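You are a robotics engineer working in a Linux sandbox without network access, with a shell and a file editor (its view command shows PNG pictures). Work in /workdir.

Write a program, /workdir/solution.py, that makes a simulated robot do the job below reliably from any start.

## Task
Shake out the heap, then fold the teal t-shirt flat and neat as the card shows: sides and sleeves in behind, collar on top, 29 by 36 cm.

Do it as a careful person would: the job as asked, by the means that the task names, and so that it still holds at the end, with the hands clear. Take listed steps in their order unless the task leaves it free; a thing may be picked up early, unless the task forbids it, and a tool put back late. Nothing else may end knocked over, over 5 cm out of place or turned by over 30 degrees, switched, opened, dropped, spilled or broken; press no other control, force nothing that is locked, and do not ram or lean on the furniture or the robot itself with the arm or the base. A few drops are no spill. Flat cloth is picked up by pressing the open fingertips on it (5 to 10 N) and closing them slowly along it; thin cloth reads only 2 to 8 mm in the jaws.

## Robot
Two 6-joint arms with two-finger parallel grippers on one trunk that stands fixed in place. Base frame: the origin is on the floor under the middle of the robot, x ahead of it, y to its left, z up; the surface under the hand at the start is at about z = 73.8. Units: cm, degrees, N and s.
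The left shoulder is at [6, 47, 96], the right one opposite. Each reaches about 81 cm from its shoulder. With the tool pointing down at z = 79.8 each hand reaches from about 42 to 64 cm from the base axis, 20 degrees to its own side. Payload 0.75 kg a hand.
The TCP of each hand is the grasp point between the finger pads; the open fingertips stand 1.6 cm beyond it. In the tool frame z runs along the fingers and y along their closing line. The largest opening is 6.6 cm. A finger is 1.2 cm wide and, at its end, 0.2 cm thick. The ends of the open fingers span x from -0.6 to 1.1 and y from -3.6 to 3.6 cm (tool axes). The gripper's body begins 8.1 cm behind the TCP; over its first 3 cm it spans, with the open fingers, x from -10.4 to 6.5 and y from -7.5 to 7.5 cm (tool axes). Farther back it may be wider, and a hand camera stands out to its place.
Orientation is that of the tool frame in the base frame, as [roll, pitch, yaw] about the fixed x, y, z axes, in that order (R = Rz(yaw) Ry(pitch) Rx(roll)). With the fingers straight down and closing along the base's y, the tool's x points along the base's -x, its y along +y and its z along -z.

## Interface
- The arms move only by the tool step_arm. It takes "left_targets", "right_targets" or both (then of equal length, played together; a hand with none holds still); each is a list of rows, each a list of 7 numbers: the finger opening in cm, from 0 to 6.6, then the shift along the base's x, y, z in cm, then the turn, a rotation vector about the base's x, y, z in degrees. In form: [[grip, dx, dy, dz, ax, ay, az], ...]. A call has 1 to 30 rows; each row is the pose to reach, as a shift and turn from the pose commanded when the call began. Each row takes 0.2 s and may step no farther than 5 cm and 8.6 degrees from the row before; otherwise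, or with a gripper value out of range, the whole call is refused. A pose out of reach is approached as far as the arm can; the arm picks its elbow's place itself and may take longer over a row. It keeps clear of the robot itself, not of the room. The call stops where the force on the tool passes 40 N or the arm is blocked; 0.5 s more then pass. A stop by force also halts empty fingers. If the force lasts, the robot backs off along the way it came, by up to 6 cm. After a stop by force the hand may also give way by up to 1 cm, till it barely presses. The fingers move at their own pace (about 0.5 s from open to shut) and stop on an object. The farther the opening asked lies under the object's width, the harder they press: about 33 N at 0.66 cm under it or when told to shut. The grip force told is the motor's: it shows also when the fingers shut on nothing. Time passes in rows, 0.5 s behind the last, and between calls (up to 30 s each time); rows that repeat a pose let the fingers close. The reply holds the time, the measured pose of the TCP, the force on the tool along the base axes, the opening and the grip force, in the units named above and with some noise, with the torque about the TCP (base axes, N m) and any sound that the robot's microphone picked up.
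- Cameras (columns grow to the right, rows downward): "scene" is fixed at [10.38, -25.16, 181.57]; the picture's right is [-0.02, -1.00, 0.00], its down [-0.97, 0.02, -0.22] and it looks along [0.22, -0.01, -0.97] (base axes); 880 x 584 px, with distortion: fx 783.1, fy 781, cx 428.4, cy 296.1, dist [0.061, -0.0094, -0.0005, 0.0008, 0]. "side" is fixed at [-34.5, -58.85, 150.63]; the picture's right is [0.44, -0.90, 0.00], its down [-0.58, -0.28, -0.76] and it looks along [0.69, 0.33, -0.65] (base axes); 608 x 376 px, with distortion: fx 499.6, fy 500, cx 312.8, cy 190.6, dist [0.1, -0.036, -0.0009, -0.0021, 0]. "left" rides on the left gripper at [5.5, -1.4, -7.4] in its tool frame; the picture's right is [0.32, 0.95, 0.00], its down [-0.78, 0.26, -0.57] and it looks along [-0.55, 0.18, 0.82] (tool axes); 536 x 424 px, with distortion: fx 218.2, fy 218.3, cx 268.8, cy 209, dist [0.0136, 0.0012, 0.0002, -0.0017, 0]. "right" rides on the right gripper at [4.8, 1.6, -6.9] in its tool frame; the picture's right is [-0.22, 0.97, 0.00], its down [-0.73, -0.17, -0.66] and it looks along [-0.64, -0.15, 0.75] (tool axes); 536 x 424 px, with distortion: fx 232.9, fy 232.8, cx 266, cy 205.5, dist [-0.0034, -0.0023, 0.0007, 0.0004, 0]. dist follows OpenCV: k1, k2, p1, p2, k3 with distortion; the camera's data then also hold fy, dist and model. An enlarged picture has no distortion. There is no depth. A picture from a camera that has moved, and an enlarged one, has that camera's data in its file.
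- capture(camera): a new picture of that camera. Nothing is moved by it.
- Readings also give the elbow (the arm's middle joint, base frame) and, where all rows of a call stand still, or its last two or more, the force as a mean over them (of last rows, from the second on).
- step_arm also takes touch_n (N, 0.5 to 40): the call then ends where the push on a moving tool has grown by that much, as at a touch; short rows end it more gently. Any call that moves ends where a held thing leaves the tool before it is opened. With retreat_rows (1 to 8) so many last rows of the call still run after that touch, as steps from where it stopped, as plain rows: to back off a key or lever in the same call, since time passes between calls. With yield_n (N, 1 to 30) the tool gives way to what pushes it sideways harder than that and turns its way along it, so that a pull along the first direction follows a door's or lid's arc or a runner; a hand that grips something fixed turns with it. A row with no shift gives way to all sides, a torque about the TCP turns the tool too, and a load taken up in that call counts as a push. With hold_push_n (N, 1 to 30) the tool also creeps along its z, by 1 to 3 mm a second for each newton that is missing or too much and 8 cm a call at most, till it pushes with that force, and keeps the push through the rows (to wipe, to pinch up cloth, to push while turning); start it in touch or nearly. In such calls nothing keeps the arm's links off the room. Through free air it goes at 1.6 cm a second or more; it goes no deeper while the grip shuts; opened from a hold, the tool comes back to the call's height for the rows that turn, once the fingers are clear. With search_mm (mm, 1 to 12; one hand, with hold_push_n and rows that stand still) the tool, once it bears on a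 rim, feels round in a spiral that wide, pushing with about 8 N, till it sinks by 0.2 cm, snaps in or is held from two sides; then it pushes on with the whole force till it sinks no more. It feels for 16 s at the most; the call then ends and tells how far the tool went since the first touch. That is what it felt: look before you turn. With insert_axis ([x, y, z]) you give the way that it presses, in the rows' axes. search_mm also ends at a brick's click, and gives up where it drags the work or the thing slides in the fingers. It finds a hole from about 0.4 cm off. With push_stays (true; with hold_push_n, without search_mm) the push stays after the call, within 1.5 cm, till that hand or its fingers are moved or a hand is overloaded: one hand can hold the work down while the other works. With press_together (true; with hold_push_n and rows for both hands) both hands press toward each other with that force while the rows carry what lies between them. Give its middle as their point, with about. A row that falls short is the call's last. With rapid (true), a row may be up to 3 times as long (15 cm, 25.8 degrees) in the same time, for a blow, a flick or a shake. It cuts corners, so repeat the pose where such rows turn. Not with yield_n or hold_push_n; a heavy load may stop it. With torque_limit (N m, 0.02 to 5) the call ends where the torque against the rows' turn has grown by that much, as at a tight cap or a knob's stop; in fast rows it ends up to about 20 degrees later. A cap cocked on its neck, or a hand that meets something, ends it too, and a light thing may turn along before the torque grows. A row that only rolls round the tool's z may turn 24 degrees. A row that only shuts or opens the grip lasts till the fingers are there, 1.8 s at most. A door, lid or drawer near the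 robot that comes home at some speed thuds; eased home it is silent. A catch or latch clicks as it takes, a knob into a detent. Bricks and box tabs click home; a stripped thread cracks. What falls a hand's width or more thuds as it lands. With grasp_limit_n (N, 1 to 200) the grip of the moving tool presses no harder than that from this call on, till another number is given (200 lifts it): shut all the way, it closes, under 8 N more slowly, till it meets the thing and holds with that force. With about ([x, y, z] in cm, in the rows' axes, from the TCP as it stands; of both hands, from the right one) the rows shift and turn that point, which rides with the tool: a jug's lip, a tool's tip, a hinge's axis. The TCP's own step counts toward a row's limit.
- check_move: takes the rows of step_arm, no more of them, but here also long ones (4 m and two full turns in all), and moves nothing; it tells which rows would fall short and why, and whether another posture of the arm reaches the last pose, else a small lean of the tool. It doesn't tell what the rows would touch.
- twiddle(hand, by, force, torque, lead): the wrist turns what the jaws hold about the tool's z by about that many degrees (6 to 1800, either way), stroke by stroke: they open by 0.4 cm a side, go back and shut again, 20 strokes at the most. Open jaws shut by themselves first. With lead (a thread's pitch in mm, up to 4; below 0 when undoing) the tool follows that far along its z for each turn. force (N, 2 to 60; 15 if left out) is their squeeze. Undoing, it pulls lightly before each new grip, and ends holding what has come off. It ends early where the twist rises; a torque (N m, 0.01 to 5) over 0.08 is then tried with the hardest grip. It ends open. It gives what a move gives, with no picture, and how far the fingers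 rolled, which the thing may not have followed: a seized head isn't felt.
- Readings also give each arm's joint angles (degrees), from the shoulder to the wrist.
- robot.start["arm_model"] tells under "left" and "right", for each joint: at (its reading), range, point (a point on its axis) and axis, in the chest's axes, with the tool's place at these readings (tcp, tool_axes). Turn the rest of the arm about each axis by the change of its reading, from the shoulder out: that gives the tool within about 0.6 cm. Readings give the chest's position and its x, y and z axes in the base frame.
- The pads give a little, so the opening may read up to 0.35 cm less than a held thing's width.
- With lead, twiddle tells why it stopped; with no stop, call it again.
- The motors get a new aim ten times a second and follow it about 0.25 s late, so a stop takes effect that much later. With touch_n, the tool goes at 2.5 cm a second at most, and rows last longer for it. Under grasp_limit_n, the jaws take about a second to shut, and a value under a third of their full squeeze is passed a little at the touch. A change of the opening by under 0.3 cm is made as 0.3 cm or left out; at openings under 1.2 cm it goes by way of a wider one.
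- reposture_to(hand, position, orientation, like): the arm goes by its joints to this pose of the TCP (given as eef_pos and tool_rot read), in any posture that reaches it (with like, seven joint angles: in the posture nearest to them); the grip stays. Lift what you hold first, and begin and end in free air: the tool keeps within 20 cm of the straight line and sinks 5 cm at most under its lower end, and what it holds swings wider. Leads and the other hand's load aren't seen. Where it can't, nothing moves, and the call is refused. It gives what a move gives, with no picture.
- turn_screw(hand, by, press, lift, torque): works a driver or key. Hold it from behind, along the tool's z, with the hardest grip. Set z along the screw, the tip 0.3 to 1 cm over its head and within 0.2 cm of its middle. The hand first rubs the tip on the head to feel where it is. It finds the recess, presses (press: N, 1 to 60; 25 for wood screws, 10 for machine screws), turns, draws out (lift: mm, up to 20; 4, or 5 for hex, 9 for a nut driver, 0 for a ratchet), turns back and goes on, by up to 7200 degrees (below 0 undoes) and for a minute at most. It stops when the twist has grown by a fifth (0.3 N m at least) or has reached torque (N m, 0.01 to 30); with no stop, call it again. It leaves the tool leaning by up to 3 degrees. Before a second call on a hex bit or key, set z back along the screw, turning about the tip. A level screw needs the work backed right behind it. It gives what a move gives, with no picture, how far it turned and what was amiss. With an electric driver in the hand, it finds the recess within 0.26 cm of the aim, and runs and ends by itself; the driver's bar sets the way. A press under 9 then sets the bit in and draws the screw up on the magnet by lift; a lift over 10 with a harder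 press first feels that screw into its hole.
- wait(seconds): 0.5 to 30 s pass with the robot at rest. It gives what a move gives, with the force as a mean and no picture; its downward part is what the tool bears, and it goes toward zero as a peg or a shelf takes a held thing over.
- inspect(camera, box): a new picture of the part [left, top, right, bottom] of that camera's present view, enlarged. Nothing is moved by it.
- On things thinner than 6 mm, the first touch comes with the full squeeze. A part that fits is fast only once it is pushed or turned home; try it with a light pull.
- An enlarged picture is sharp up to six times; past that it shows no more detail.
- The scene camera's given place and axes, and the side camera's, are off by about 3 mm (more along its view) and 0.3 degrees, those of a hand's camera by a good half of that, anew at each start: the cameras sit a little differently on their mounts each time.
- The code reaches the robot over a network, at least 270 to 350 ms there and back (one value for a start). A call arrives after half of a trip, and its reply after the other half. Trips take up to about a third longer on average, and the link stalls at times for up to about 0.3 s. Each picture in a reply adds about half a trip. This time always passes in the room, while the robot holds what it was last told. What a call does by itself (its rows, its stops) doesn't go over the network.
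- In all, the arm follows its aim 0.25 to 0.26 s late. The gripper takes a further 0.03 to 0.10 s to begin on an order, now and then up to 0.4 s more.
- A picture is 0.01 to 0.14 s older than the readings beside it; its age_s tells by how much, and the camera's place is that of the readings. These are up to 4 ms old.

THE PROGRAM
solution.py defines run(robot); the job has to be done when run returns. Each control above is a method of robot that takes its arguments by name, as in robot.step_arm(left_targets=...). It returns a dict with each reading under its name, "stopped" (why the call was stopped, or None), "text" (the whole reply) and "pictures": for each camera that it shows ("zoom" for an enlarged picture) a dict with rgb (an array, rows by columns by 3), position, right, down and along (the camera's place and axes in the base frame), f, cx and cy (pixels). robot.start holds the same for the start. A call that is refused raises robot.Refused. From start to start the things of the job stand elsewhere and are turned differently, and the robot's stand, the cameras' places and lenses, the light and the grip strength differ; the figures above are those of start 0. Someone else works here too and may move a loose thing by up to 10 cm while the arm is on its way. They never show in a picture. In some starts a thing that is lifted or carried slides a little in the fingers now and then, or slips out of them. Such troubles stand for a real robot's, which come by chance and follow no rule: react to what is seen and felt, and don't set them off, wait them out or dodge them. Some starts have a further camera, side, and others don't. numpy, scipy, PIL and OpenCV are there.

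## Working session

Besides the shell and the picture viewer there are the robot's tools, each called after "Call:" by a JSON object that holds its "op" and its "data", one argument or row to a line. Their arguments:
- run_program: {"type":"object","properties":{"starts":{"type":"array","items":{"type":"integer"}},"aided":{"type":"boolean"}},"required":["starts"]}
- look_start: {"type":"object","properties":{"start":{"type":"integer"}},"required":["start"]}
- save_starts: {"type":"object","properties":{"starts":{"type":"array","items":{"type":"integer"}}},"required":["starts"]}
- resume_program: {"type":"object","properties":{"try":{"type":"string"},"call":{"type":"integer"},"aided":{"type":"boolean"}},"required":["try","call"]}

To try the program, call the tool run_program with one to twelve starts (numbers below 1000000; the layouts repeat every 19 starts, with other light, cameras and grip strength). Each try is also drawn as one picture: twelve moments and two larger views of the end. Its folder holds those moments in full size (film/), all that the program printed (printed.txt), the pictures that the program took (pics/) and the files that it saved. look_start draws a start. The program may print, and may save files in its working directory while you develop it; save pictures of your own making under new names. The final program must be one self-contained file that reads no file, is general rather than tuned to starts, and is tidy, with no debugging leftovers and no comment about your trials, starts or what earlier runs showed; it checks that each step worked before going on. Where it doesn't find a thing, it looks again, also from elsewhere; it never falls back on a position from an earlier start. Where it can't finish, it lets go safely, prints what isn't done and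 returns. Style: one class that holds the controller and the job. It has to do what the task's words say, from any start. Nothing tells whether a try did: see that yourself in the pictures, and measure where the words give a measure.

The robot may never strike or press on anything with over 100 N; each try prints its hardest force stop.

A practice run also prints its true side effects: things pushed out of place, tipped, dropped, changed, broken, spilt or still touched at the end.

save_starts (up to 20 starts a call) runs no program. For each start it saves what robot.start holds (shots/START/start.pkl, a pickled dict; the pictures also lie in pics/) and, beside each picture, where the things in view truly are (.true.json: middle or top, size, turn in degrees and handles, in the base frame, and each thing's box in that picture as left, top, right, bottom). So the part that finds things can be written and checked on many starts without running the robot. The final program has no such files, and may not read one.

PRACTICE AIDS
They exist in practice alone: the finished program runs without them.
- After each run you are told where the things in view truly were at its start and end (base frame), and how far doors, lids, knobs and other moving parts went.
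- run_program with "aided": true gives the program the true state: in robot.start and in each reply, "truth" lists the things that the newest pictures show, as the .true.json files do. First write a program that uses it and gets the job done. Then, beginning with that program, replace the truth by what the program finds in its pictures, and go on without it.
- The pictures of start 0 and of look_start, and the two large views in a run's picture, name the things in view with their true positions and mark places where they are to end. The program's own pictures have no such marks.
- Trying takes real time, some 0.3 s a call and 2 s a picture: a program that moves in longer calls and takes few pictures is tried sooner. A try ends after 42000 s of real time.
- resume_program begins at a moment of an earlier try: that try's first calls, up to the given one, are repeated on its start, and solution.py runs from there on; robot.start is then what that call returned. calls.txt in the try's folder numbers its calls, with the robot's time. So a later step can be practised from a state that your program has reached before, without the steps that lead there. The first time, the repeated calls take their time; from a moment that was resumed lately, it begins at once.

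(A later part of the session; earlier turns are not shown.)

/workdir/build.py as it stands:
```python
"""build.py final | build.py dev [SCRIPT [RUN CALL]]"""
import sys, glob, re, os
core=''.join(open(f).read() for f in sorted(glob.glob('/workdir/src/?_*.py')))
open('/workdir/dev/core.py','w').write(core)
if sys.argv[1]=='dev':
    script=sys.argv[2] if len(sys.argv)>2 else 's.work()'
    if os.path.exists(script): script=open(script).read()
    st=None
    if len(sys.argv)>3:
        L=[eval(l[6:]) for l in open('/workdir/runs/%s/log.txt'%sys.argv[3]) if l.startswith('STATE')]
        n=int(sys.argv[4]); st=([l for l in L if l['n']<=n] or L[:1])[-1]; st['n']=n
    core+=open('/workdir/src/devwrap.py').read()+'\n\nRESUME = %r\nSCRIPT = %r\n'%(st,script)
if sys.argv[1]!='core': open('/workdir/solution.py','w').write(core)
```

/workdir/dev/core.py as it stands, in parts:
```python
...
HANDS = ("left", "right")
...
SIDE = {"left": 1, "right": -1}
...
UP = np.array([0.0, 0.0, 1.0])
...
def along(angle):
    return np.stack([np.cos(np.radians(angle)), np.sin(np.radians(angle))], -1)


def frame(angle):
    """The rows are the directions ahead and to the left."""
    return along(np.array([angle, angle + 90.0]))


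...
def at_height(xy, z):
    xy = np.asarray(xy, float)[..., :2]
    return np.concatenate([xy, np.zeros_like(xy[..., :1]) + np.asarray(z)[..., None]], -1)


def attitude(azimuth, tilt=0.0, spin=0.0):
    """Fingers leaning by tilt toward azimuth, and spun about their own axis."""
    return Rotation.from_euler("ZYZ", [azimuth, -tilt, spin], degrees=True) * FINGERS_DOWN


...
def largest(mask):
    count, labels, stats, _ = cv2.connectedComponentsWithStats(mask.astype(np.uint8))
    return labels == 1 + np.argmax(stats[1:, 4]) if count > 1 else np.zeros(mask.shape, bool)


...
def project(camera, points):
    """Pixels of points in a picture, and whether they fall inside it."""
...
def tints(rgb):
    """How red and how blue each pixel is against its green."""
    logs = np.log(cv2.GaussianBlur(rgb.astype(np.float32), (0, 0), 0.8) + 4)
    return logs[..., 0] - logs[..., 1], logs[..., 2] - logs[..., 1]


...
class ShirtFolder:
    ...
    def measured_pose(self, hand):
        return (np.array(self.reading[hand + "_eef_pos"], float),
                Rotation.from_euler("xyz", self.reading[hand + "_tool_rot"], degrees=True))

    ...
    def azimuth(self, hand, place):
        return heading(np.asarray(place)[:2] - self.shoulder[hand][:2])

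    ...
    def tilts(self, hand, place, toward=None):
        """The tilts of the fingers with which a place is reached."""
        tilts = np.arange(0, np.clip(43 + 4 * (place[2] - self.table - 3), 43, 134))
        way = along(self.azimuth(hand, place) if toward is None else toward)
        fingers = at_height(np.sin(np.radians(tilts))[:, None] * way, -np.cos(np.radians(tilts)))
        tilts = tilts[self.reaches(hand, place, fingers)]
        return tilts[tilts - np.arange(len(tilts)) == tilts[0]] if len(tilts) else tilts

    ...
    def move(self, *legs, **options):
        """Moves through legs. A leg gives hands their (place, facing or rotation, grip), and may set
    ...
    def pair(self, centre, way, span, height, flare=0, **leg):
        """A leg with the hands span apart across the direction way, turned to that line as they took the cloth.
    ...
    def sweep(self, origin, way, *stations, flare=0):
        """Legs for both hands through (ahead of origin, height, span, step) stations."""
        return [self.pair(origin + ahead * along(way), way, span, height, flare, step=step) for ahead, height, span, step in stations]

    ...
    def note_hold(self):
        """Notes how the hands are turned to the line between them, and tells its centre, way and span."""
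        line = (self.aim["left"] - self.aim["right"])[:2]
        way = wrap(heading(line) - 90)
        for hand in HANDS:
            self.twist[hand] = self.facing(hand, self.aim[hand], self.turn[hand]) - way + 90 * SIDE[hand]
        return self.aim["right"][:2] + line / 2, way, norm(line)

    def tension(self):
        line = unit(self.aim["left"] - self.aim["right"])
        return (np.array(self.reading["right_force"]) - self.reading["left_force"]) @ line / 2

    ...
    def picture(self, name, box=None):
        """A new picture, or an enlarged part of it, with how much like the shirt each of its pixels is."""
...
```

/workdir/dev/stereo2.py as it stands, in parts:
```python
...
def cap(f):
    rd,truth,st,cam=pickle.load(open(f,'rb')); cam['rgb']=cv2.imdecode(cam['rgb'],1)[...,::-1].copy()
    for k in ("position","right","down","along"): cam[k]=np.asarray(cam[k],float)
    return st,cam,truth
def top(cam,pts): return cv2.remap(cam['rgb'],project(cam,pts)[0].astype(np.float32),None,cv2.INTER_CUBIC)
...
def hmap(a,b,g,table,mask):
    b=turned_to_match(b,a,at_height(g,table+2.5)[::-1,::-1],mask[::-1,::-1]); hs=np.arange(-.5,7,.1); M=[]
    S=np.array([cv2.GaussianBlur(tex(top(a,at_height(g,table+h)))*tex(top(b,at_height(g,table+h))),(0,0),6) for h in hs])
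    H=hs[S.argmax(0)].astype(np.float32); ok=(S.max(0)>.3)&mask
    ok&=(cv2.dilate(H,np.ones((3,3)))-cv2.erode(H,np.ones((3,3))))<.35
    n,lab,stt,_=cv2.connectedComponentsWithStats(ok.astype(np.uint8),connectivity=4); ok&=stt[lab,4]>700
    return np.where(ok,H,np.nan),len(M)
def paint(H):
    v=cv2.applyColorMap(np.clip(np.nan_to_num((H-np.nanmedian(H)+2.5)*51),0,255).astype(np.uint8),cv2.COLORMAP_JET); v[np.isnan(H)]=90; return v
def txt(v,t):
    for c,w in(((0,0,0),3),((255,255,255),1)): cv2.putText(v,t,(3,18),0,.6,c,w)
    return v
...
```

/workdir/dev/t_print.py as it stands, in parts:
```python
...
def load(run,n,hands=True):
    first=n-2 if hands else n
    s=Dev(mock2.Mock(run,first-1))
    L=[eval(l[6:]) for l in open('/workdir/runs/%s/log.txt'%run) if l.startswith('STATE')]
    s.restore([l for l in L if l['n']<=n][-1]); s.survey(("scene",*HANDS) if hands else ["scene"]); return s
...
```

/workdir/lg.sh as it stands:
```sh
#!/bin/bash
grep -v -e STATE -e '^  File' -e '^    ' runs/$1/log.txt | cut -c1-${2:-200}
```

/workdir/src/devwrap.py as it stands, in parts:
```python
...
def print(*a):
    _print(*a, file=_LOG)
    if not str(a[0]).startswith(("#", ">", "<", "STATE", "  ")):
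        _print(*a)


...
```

```bash
cd /workdir; ls runs/045_start22; cat > dev/xs.py <<'E'
"""xs.py RUNNO...: scene/side zoom pairs with height maps; -l: last only"""
import sys; sys.path.insert(0,'/workdir/dev')
from stereo2 import *
rows=[]
for P in [p for r in sys.argv[1:] for p in sorted(glob.glob('/workdir/runs/%s*/'%r))]:
    Z={}; pairs=[]
    for l in open(P+'log.txt'):
        m=re.match(r'#(\d+) (\w+) .* times; it has',l)
        if not m: continue
        Z[m[2]]=P+'cap_%03d_zoom.pkl'%int(m[1])
        if m[2]=='side': pairs.append((m[1],Z['scene'],Z['side']))
    for n,fa,fb in pairs[-1:] if '-l' in sys.argv else pairs:
        st,a,tr=cap(fa); b=cap(fb)[1]; table=np.percentile(st['touches'],25)
        g=np.array([51,-9])+np.moveaxis(np.mgrid[20:-20:-.1,23:-23:-.1],0,-1); T=top(a,at_height(g,table+2.5))
        mask=ndimage.binary_fill_holes(largest(tints(T)[0]<st['grey']['scene'][0]-.24))
        H,_=hmap(a,b,g,table,mask)
        rows.append(np.hstack([txt(T[...,::-1].copy(),P.split('/')[-2]+' #'+n+' top %.1f'%(tr['top_z']-table)),cv2.resize(b['rgb'][...,::-1],(560,400),interpolation=cv2.INTER_AREA),
          txt(paint(H),'med%.1f cov%.2f up %.1f'%(np.nanmedian(H),np.isfinite(H).sum()/mask.sum(),np.nanpercentile(H,99.7)-np.nanmedian(H)))]))
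v=np.vstack(rows); f=min(1,1500/max(v.shape))
cv2.imwrite('/workdir/view/a.png',cv2.resize(v,None,fx=f,fy=f,interpolation=cv2.INTER_AREA))
E
python3 dev/xs.py 045 2>&1 | grep -v -i warn | tail -3
```

```text
calls.txt
cap_147_side.pkl
cap_149_scene.pkl
cap_150_zoom.pkl
cap_151_side.pkl
cap_152_zoom.pkl
cap_154_zoom.pkl
cap_155_zoom.pkl
cap_157_zoom.pkl
cap_158_zoom.pkl
cap_160_zoom.pkl
cap_161_zoom.pkl
cap_163_zoom.pkl
cap_164_zoom.pkl
film
film.png
log.txt
pics
printed.txt
solution.py
  v=cv2.applyColorMap(np.clip(np.nan_to_num((H-np.nanmedian(H)+2.5)*51),0,255).astype(np.uint8),cv2.COLORMAP_JET); v[np.isnan(H)]=90; return v
  txt(paint(H),'med%.1f cov%.2f up %.1f'%(np.nanmedian(H),np.isfinite(H).sum()/mask.sum(),np.nanpercentile(H,99.7)-np.nanmedian(H)))]))
  return _nanquantile_unchecked(
```

View /workdir/view/a.png

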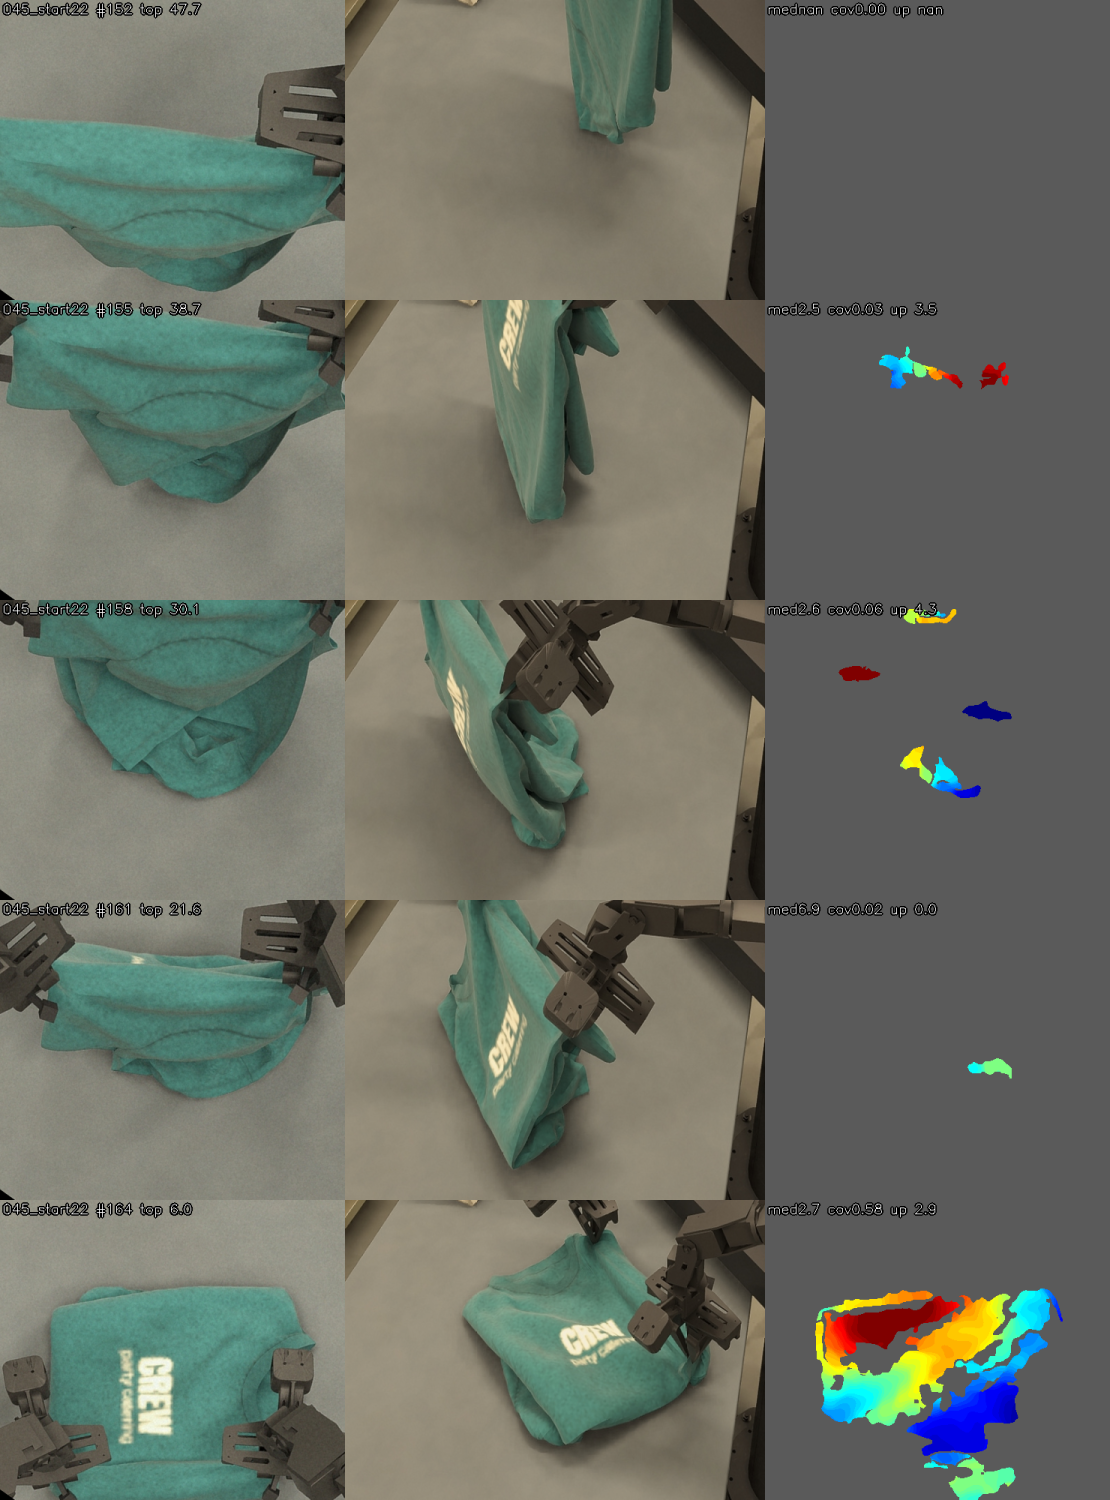

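```bash
cd /workdir && python3 - <<'E'
import sys; sys.path.insert(0,'dev')
from stereo2 import *
P='runs/045_start22/'
im=lambda n:cap(glob.glob(P+'cap_%03d_*'%n)[0])[1]['rgb'][...,::-1]
R=lambda a:cv2.resize(a,(750,520),interpolation=cv2.INTER_CUBIC)
print(im(147).shape,im(157).shape,cap(P+'cap_147_side.pkl')[1]['position'],cap(P+'cap_149_scene.pkl')[1]['position'])
cv2.imwrite('view/a.png',np.vstack([np.hstack([R(im(151)),R(im(154))]),np.hstack([R(im(157)),R(im(158))])]))
E
./lg.sh 045_start22 | grep step_arm
```

```text
(376, 608, 3) (580, 880, 3) [ 80.13  62.78 166.37] [ 18.2  -11.94 183.95]
#144 step_arm 32/32 t=343.1 | l [62.0 7.2 112.3] e[0.6 -1.2 1.8] F[-4.8 0.4 -0.8] w0.38 g33 | r [36.3 -2.7 111.3] e[1.2 0.7 0.8] F[-0.3 -0.8 -2.4] w0.46 g33
#145 step_arm 13/46 t=344.6 | l [52.1 6.9 117.1] e[25.1 0.9 -15.5] F[0.5 -0.3 -1.2] w0.38 g33 | r [32.9 -7.9 117.5] e[7.8 14.9 -15.1] F[1.9 2.4 0.4] w0.45 g33 !! left hand out of reach, approached as 
#146 step_arm 30/75 t=347.4 | l [26.5 5.9 134.0] e[-0.5 -0.1 1.5] F[-1.3 -1.5 -2.7] w0.36 g32 | r [24.6 -23.1 133.8] e[-0.4 -0.3 1.3] F[-1.3 1.2 -4.0] w0.43 g33
#148 step_arm 21/100 t=350.1 | l [37.6 5.0 123.2] e[-1.4 -0.2 2.2] F[0.3 -4.6 0.9] w0.34 g33 | r [36.4 -23.4 121.7] e[-0.6 0.2 0.7] F[-2.6 2.5 -4.1] w0.43 g33
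#153 step_arm 19/141 t=354.1 | l [51.0 3.7 114.1] e[-1.0 -0.5 1.6] F[-2.6 1.0 -2.5] w0.34 g33 | r [49.5 -24.1 113.2] e[-0.5 0.4 0.6] F[1.7 3.0 1.1] w0.43 g33
#156 step_arm 17/165 t=357.1 | l [59.5 3.2 105.8] e[-1.3 -0.5 2.0] F[0.8 -2.7 1.2] w0.34 g33 | r [59.0 -24.7 102.9] e[-1.0 0.5 0.4] F[-4.2 0.4 -1.5] w0.43 g33
#159 step_arm 17/193 t=359.7 | l [52.9 3.6 96.7] e[-1.1 -0.5 0.2] F[4.8 -7.2 0.7] w0.34 g33 | r [52.7 -24.2 95.8] e[-0.8 0.5 -0.3] F[5.1 5.2 -0.5] w0.43 g33
#162 step_arm 31/231 t=363.6 | l [33.6 5.0 80.1] e[-1.4 0.1 1.6] F[2.0 -11.1 -0.7] w0.34 g33 | r [34.8 -22.6 79.8] e[-0.8 0.4 1.3] F[0.2 6.7 0.0] w0.45 g33
```

View /workdir/view/a.png

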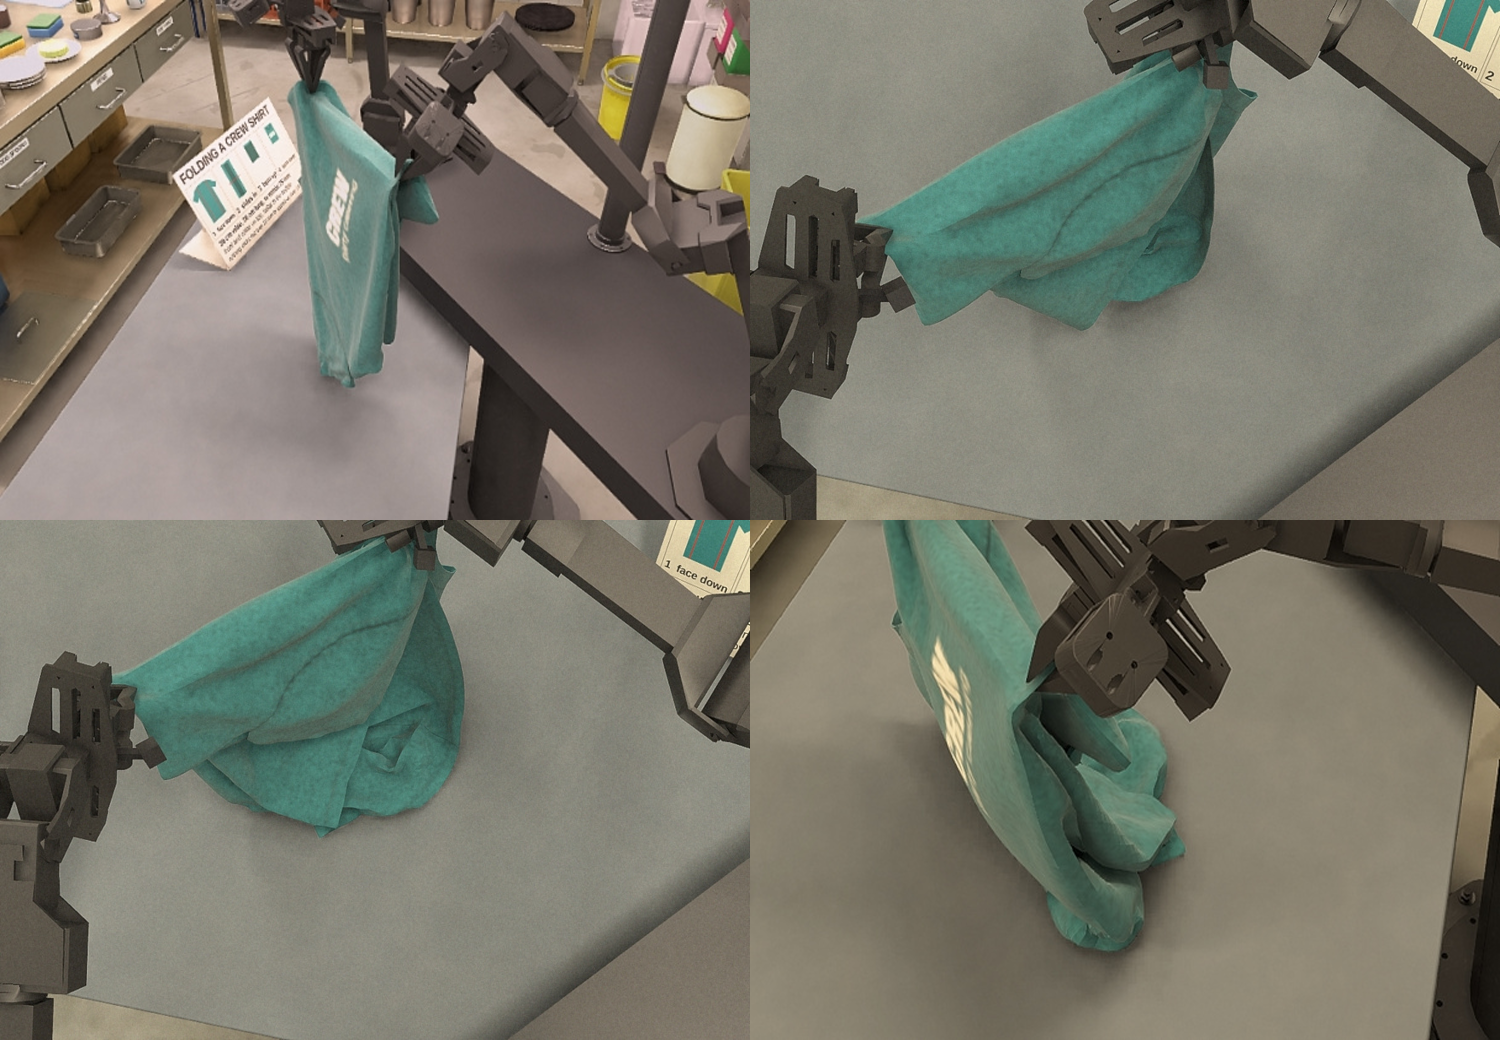

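```bash
cd /workdir && cat >> dev/s_x.py <<'E'
def fix(s, l, r):
    s.aim["left"] = s.aim["left"] - l; s.aim["right"] = s.aim["right"] - r; s.table = float(np.percentile(s.touches, 25)) + 0.1
def hang(s, tag, d=0, fl=0, fr=0, ll=0, lr=0, drop=0, h=50, a=8, shake=0, pl=0, pr=0):
    def leg(h, a=a):
        leg = s.pair(s.edge + [a, 0] @ frame(s.way), s.way, s.span + d, h, step=9)
        for hand, f, lean, pitch in (("left", fl, ll, pl), ("right", fr, lr, pr)):
            place, facing = leg[hand]; place = place - SIDE[hand] * drop / 2 * UP
            az = s.azimuth(hand, place); t = s.tilts(hand, place)
            R = attitude(az, t[0], facing + SIDE[hand] * f - az)
            leg[hand] = place, Rotation.from_rotvec(at_height(SIDE[hand] * lean * along(s.way) + pitch * along(s.way + 90), 0), degrees=True) * R
        return leg
    s.move(leg(h), *[leg(h + x) for x in (-shake, 0, -shake, 0) if shake], {"rows": 3})
    rep(s, tag); s.picture("side"); s.picture("scene")
def rep(s, tag):
    s.picture("left"); t = s.truth; L, R = (np.array(s.reading[h + "_eef_pos"]) for h in HANDS)
    loc = lambda p: [*np.round(frame(s.way) @ (np.array(p) - R)[:2], 1).tolist(), round(p[2] - R[2], 1)]
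    print("X", tag, "L", *loc(L), "| hems", *loc(t["own_corners"][0]), ",", *loc(t["own_corners"][1]), "| far sleeve", *loc(t["own_corners"][3]), "neck", *loc(t["neck"]), "T %.1f" % s.tension(),
          "lean", [round(float(np.degrees(np.arcsin(-SIDE[h] * s.measured_pose(h)[1].apply(UP)[:2] @ along(s.way + 90))))) for h in HANDS])
E
cat dev/s_x.py > /tmp/s.py; cat >> /tmp/s.py <<'E'
fix(s, [-0.3, 0.3, -2.7], [-0.1, -0.5, -1.3])
centre, way, rest = s.note_hold(); s.span = rest + 2.5; s.edge, s.way = centre, way
s.move(*s.sweep(centre, way, (0, 12, rest + 1, 3), (6, 35, s.span, 6), flare=24))
hang(s, "up", fl=24, a=8)
s.edge, s.way = np.array([35.0, -9.0]), -4.0
hang(s, "moved", fl=24)
hang(s, "span+2.5", fl=24, d=2.5)
hang(s, "flare0", fl=0, d=2.5)
hang(s, "fr24", fl=12, fr=24, d=2.5)
E
python3 build.py dev /tmp/s.py 044_start22 143 && python3 dev/mock2.py 044_start22 143 | tail -8 | cut -c1-200
```

```text
X up L -0.2 29.7 -1.4 | hems -2.6 7.0 -48.7 , -0.7 8.8 -48.0 | far sleeve -6.5 12.6 -48.8 neck -1.4 1.1 -48.6 T 4.0 lean [34, 14]
X moved L -0.3 29.7 -1.4 | hems -1.6 7.8 -48.7 , 0.1 9.7 -48.0 | far sleeve -6.0 13.0 -48.8 neck -0.0 2.0 -48.6 T 3.8 lean [32, 13]
X span+2.5 L -0.2 32.2 -1.4 | hems 1.9 5.7 -48.7 , 3.4 7.5 -47.9 | far sleeve -3.0 10.5 -48.8 neck 4.1 -0.1 -48.0 T 3.8 lean [31, 12]
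X flare0 L -0.2 32.2 -1.4 | hems 1.9 5.7 -48.7 , 3.4 7.5 -47.9 | far sleeve -3.0 10.5 -48.8 neck 4.1 -0.1 -48.0 T 3.8 lean [31, 12]
X fr24 L -0.2 32.2 -1.4 | hems 1.9 5.7 -48.7 , 3.4 7.5 -47.9 | far sleeve -3.0 10.5 -48.8 neck 4.1 -0.1 -48.0 T 3.8 lean [31, 12]
```

Call:
{"op": "resume_program", "data": {
  "try": "044_start22",
  "call": 143,
  "aided": true
}}

```text
start 22: the program ran to its end; ended at 343 s after 1 calls; force stops 0; side effects: crew shirt is still touched; picture: runs/046_start22/film.png
truly, at the start (base frame, cm): teal t-shirt middle [38.3, -3.2, 79.4], its own corners (two of the hem, then the upper outer ends) [[31.3, 3.0, 75.4], [40.4, -2.7, 75.1], [23.7, -6.1, 76.1], [37.9, 5.9, 75.1]], the middle of its top edge [43.6, -13.3, 75.4], 12% lying open
truly, at the end (base frame, cm): teal t-shirt middle [53.5, -5.6, 92.0], its own corners (two of the hem, then the upper outer ends) [[40.3, -5.9, 77.9], [41.9, -3.8, 94.2], [42.2, -1.3, 87.8], [54.4, -15.9, 75.1]], the middle of its top edge [37.1, -10.3, 97.8], 17% lying open
EXC IndexError('index 0 is out of bounds for axis 0 with size 0') ['hang', 'leg']
```

```bash
cd /workdir; cat > dev/xh.py <<'E'
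"""xh.py RUNNO: hang pictures (left, side, scene)"""
import sys; sys.path.insert(0,'/workdir/dev')
from stereo2 import *
P=glob.glob('/workdir/runs/%s*/'%sys.argv[1])[0]; cols=[]; n=0
for l in open(P+'log.txt'):
    m=re.match(r'#(\d+)',l)
    if m: n=int(m[1])
    if l.startswith('X '):
        col=[]
        for k,name in ((1,'side'),(2,'scene'),(0,'left')):
            f=P+'cap_%03d_%s.pkl'%(n+k,name)
            try: rd=pickle.load(open(f,'rb'))[0]
            except FileNotFoundError: break
            cam=cap(f)[1]; im=cam['rgb'][...,::-1]
            if name!='left':
                c=(np.array(rd['left_eef_pos'])+rd['right_eef_pos'])/2-[0,0,22 if name=='side' else 8]; px=project(cam,c)[0]; r=cam['f']*24/((c-cam['position'])@cam['along'])
                im=cv2.getRectSubPix(im.copy(),(int(2*r),int(2*r)),tuple(map(float,px)))
            col.append(cv2.resize(im,(360,360),interpolation=cv2.INTER_CUBIC))
        else: cols.append(txt(np.vstack(col),l.split()[1]))
v=np.hstack(cols); f=min(1,1800/max(v.shape)); cv2.imwrite('/workdir/view/a.png',cv2.resize(v,None,fx=f,fy=f,interpolation=cv2.INTER_AREA))
E
python3 dev/xh.py 046
```

```text
Traceback (most recent call last):
  File "/workdir/dev/xh.py", line 20, in <module>
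    v=np.hstack(cols); f=min(1,1800/max(v.shape)); cv2.imwrite('/workdir/view/a.png',cv2.resize(v,None,fx=f,fy=f,interpolation=cv2.INTER_AREA))
    return _nx.concatenate(arrs, 1, dtype=dtype, casting=casting)
           ~~~~~~~~~~~~~~~^^^^^^^^^^^^^^^^^^^^^^^^^^^^^^^^^^^^^^^
ValueError: need at least one array to concatenate
```

View /workdir/view/a.png

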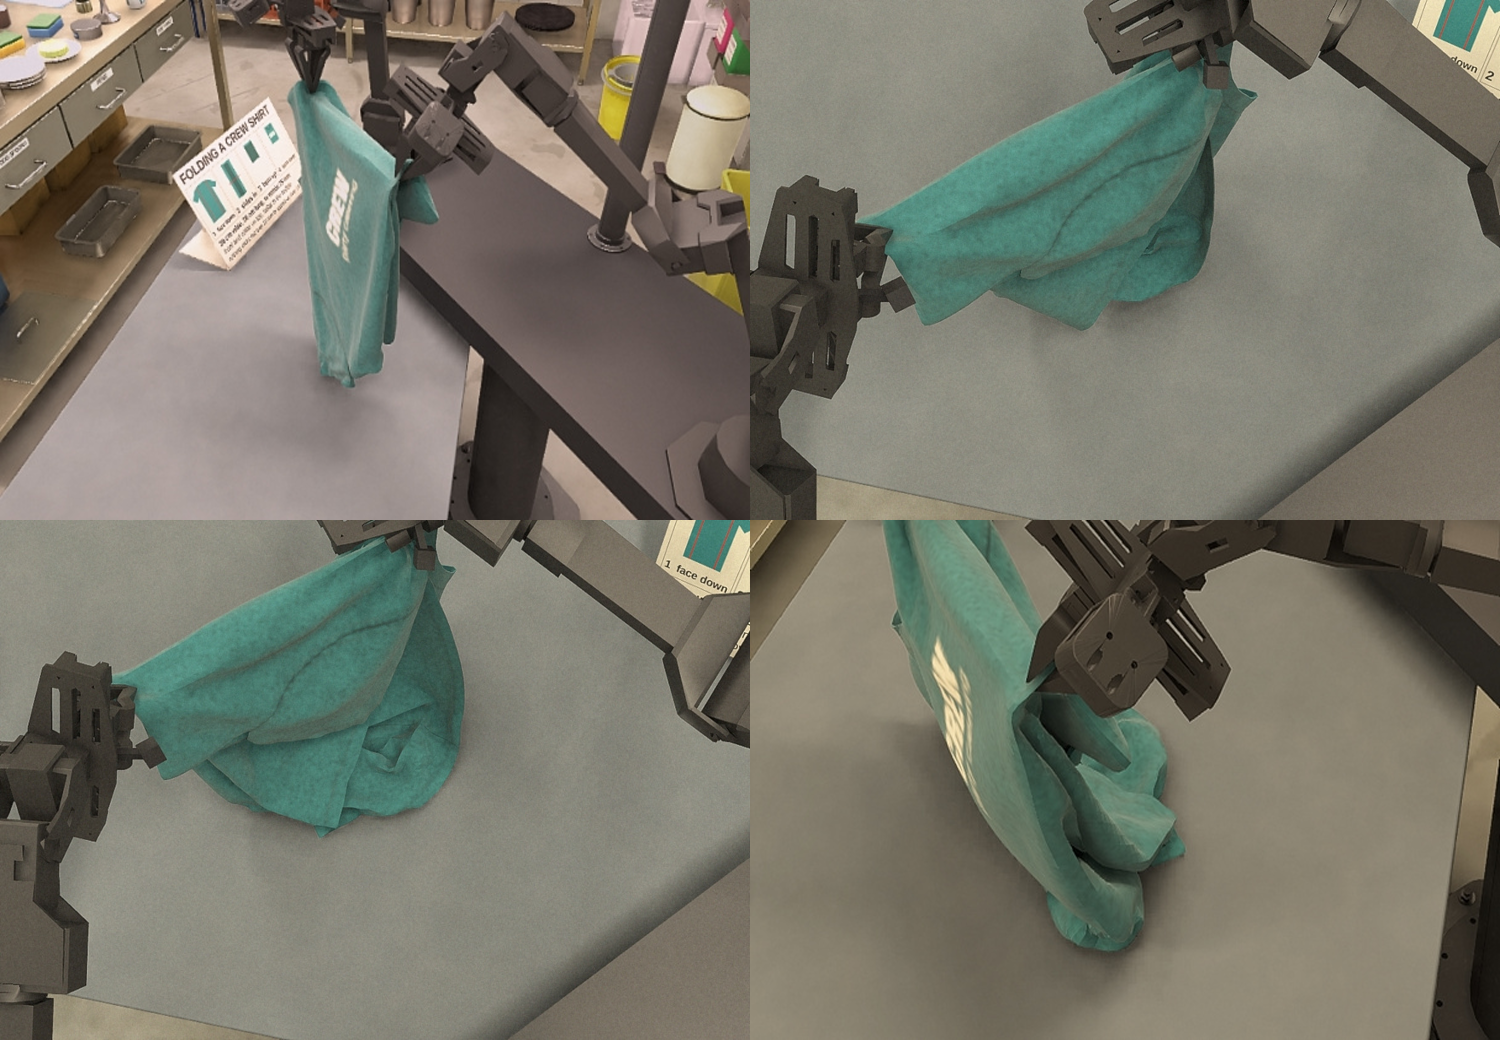

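```bash
cd /workdir && cat dev/s_x.py > /tmp/s.py; cat >> /tmp/s.py <<'E'
fix(s, [-0.3, 0.3, -2.7], [-0.1, -0.5, -1.3])
centre, way, rest = s.note_hold(); s.span = rest + 2.5; s.edge, s.way = centre - [5, 0], way
s.move(*s.sweep(centre, way, (0, 12, rest + 1, 3), (0, 35, s.span, 6), flare=24))
hang(s, "up", fl=24, a=3, h=48)
s.edge, s.way = np.array([35.0, -9.0]), -4.0
hang(s, "moved", fl=24)
hang(s, "span+2.5", fl=24, d=2.5)
hang(s, "flare0", fl=0, d=2.5)
hang(s, "fr24", fl=12, fr=24, d=2.5)
E
python3 build.py dev /tmp/s.py 044_start22 143
```

```text
(no output)
```

Call:
{"op": "resume_program", "data": {
  "try": "044_start22",
  "call": 143,
  "aided": true
}}

```text
start 22: the program ran to its end; ended at 361 s after 21 calls; force stops 0; side effects: crew shirt is still touched; picture: runs/047_start22/film.png
truly, at the start (base frame, cm): teal t-shirt middle [38.3, -3.2, 79.4], its own corners (two of the hem, then the upper outer ends) [[31.3, 3.0, 75.4], [40.4, -2.7, 75.1], [23.7, -6.1, 76.1], [37.9, 5.9, 75.1]], the middle of its top edge [43.6, -13.3, 75.4], 12% lying open
truly, at the end (base frame, cm): teal t-shirt middle [44.7, -9.6, 106.2], its own corners (two of the hem, then the upper outer ends) [[37.6, -18.2, 94.7], [40.0, -19.0, 109.2], [38.1, -15.8, 103.4], [48.2, -16.5, 78.5]], the middle of its top edge [41.9, -27.0, 113.9], 11% lying open
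X up L 1.3 26.6 -1.9 | hems -4.3 4.8 -31.1 , -2.8 4.5 -14.2 | far sleeve 5.2 9.8 -46.4 neck -0.1 -2.1 -11.6 T 4.4 lean [-27, 24]
X moved L 0.6 27.3 -2.1 | hems -5.6 4.6 -30.0 , -3.1 3.6 -16.0 | far sleeve 4.8 4.2 -46.7 neck 0.2 -3.9 -10.4 T 2.4 lean [29, 15]
X span+2.5 L -0.1 28.5 -1.3 | hems -5.3 4.8 -30.1 , -2.8 4.0 -15.9 | far sleeve 5.1 6.3 -46.5 neck 0.2 -3.5 -10.6 T 2.9 lean [28, 14]
X flare0 L 0.0 28.4 -1.5 | hems -5.1 5.0 -30.1 , -2.7 3.9 -16.0 | far sleeve 5.1 6.4 -46.5 neck 0.2 -3.4 -10.6 T 5.0 lean [29, 14]
X fr24 L -0.3 28.7 -0.6 | hems -5.2 5.2 -30.3 , -2.9 4.6 -15.7 | far sleeve 5.2 7.6 -46.4 neck -0.4 -3.3 -11.0 T 2.8 lean [29, 15]
```

```bash
cd /workdir; python3 dev/xh.py 047
```

```text
(no output)
```

View /workdir/view/a.png

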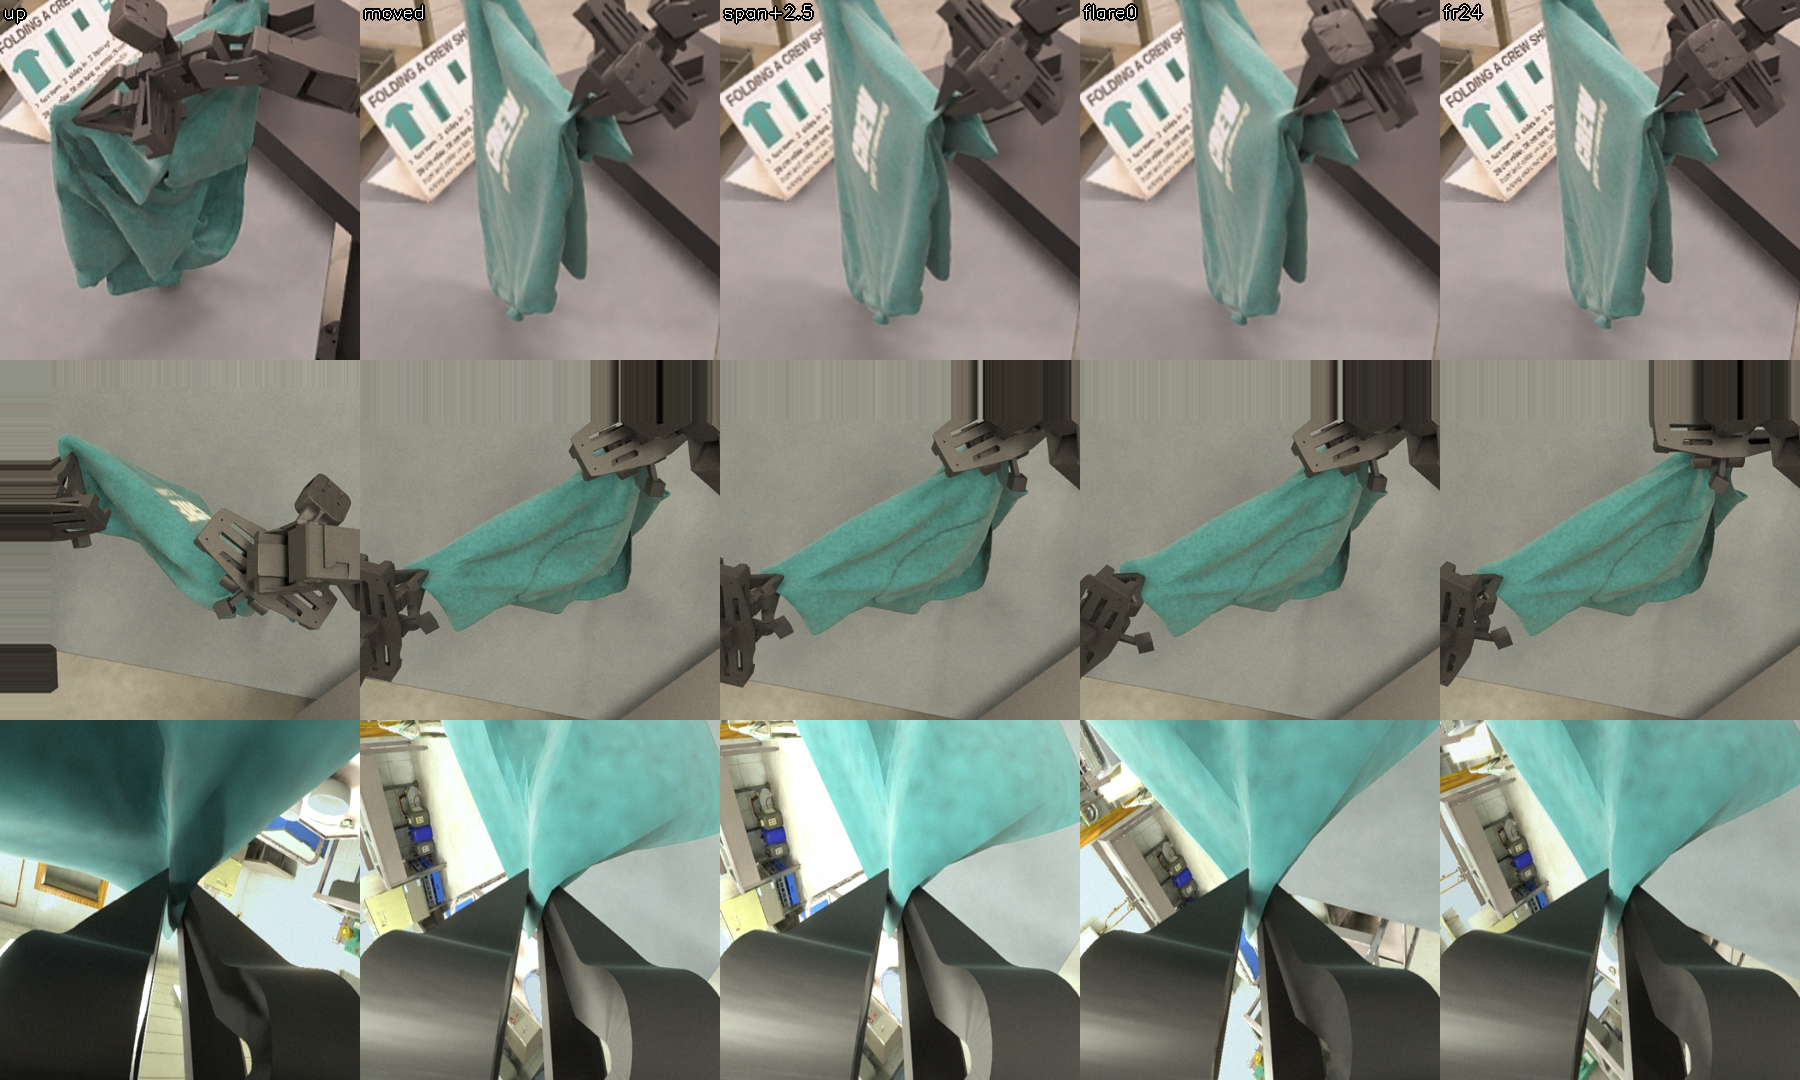

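```bash
cd /workdir && for d in src_028 src_033 src_038; do echo "== $d"; sed -n '/def scoop/,/^    def [a-r,t-z]/p' $d/e_fold.py | grep -E 'seat|shut|"left"|"right"'; done; for r in runs/0[0-2]*; do grep -h -A1 'self.shut({"left"' $r/solution.py | head -2; done | sort | uniq -c; cat dev/scoops.py | head -30; python3 dev/scoops.py 044 | cut -c1-220
```

```text
== src_028
        self.seat({"left": self.fingertips_at("left", middle + (to_crease - 1.8) * ahead, way - 90),
                   "right": (outer_tip - turn.apply([0, OPEN / 2 + 0.2, FINGERTIP]), turn)}, {"left": 4.5, "right": OPEN})
        self.shut({"left": -0.3 * UP, "right": at_height(1.8 * ahead, -0.4)}, 8)
== src_033
        self.seat({"left": self.fingertips_at("left", middle + (to_crease - 1.8) * ahead, way - 90),
                   "right": (outer_tip - turn.apply([0, -OPEN / 2 - 0.2, FINGERTIP]), turn)}, {"left": 4.5, "right": OPEN})
        self.shut({"left": -0.3 * UP, "right": at_height(1.8 * ahead, -0.4)}, 8, hold_push_n=2)
== src_038
            if self.reaches("right", outer_tip + at_height([6, 2] @ frame(way), 2), turn.apply(UP)):
        self.seat({"left": self.fingertips_at("left", middle + (to_crease - 1.8) * ahead, way - 90),
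                   "right": (outer_tip - turn.apply([0, -OPEN / 2 - 0.2, FINGERTIP]), turn)}, {"left": 4.5, "right": OPEN})
        self.shut({"left": -0.3 * UP, "right": at_height(1.8 * ahead, -0.4)}, 8, hold_push_n=2)
     13 
     13         self.shut({"left": -0.3 * UP, "right": at_height(1.8 * ahead, -0.4)}, 8)
import sys,glob,re,numpy as np
sys.path.insert(0,'/workdir/dev'); from core import frame
for P in [p for r in sys.argv[1:] for p in sorted(glob.glob('/workdir/runs/%s_*/'%r))]:
    L=open(P+'log.txt').read().split('\n')
    for i in [i for i,l in enumerate(L) if l.startswith('> scoop')]:
        M=L[i:]; e=[j for j,l in enumerate(M) if l.startswith(('END','SET'))]; M=M[:e[0]+1] if e else M
        T=[l for l in M if 'TRUTH' in l]; F=[eval(l[13:]) for l in M if l.startswith('< find_print')]
        if len(F)<2: continue
        def loc(t,f):
            c=np.array(eval(re.search(r'TRUTH (.*) neck',t)[1])+[eval(re.search(r'neck (\[.*?\])',t)[1])])[:,:2]
            return (c-f[0])@frame(f[1]).T
        a,b=loc(T[0],F[0]),loc(T[-1],F[-1])
        S=[l for l in M if l.startswith('#') and re.search(r'\| r .* w0\.',l)]; pre=[l for l in M[:M.index(S[0])] if l.startswith('#') and '| r' in l][-1]
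        r=lambda l:re.search(r'\| r \[(.*?)\] e\[.*?\] F\[(.*?)\] w(\S+) g(\d+)',l)
        p0,p1=r(pre),r(S[0]); tcp=(np.array(p0[1].split(),float)[:2]+eval([l for l in M if l.startswith('< offset_seen')][1][14:])*np.array(-1)-F[0][0])@frame(F[0][1]).T
        o=np.argsort(a[:2,1]); hem=np.interp(tcp[1],a[o,1],a[o,0])
        print('%-12s hem-tcp %5.1f neck %5.1f %4.1f| z %s>%s Fz %4s>%4s w %s g%-2s >%s | hem before %5.1f %5.1f after %5.1f %5.1f top0 %s %s'%(P.split('/')[-2],hem-tcp[0],*a[4],p0[1].split()[2],p1[1].split()[2],p0[2].split()[2],p1[2].split()[2],p1[3],p1[4],r(S[-1])[3],*a[o,0],*b[o,0],T[0].split()[-1],M[-1][:44]))
044_start14  hem-tcp   1.5 neck -18.3 -0.0| z 76.1>76.0 Fz 10.8> 7.2 w 0.66 g9  >0.42 | hem before -12.1 -14.2 after  -7.4 -13.2 top0 78.0 END ['a part sticks out by 1.5 cm'] 4.0 358
044_start16  hem-tcp   1.4 neck -18.2  0.9| z 75.2>75.2 Fz 10.6> 6.7 w 0.69 g9  >0.44 | hem before  -2.4 -16.4 after  -9.2 -12.3 top0 76.3 END ['a part sticks out by 1.9 cm'] 4.3 296
044_start17  hem-tcp   4.7 neck -19.9  2.3| z 75.5>75.3 Fz 14.2> 5.8 w 0.50 g6  >0.33 | hem before -11.7 -10.8 after  14.0  20.0 top0 77.3 END ['it is 44.7 cm long', 'its collar is 3.
044_start22  hem-tcp   0.8 neck -18.0 -0.4| z 77.3>77.0 Fz 12.6> 6.5 w 0.61 g15 >0.45 | hem before -16.6 -12.9 after -12.2 -10.2 top0 79.2 END ['its collar is 2.1 cm off the middle', 
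044_start34  hem-tcp   2.3 neck -18.3  0.7| z 76.9>76.5 Fz  7.8> 4.9 w 0.54 g5  >0.36 | hem before -15.2 -11.3 after  11.3  13.0 top0 78.6 END ['it is 41.0 cm long', 'a part stands up
044_start9   hem-tcp   0.1 neck -19.1  1.8| z 75.6>75.3 Fz  7.4> 6.0 w 0.35 g32 >0.35 | hem before -20.6 -16.1 after -13.3  -8.7 top0 76.3 END ['a part stands up'] 5.0 381
```

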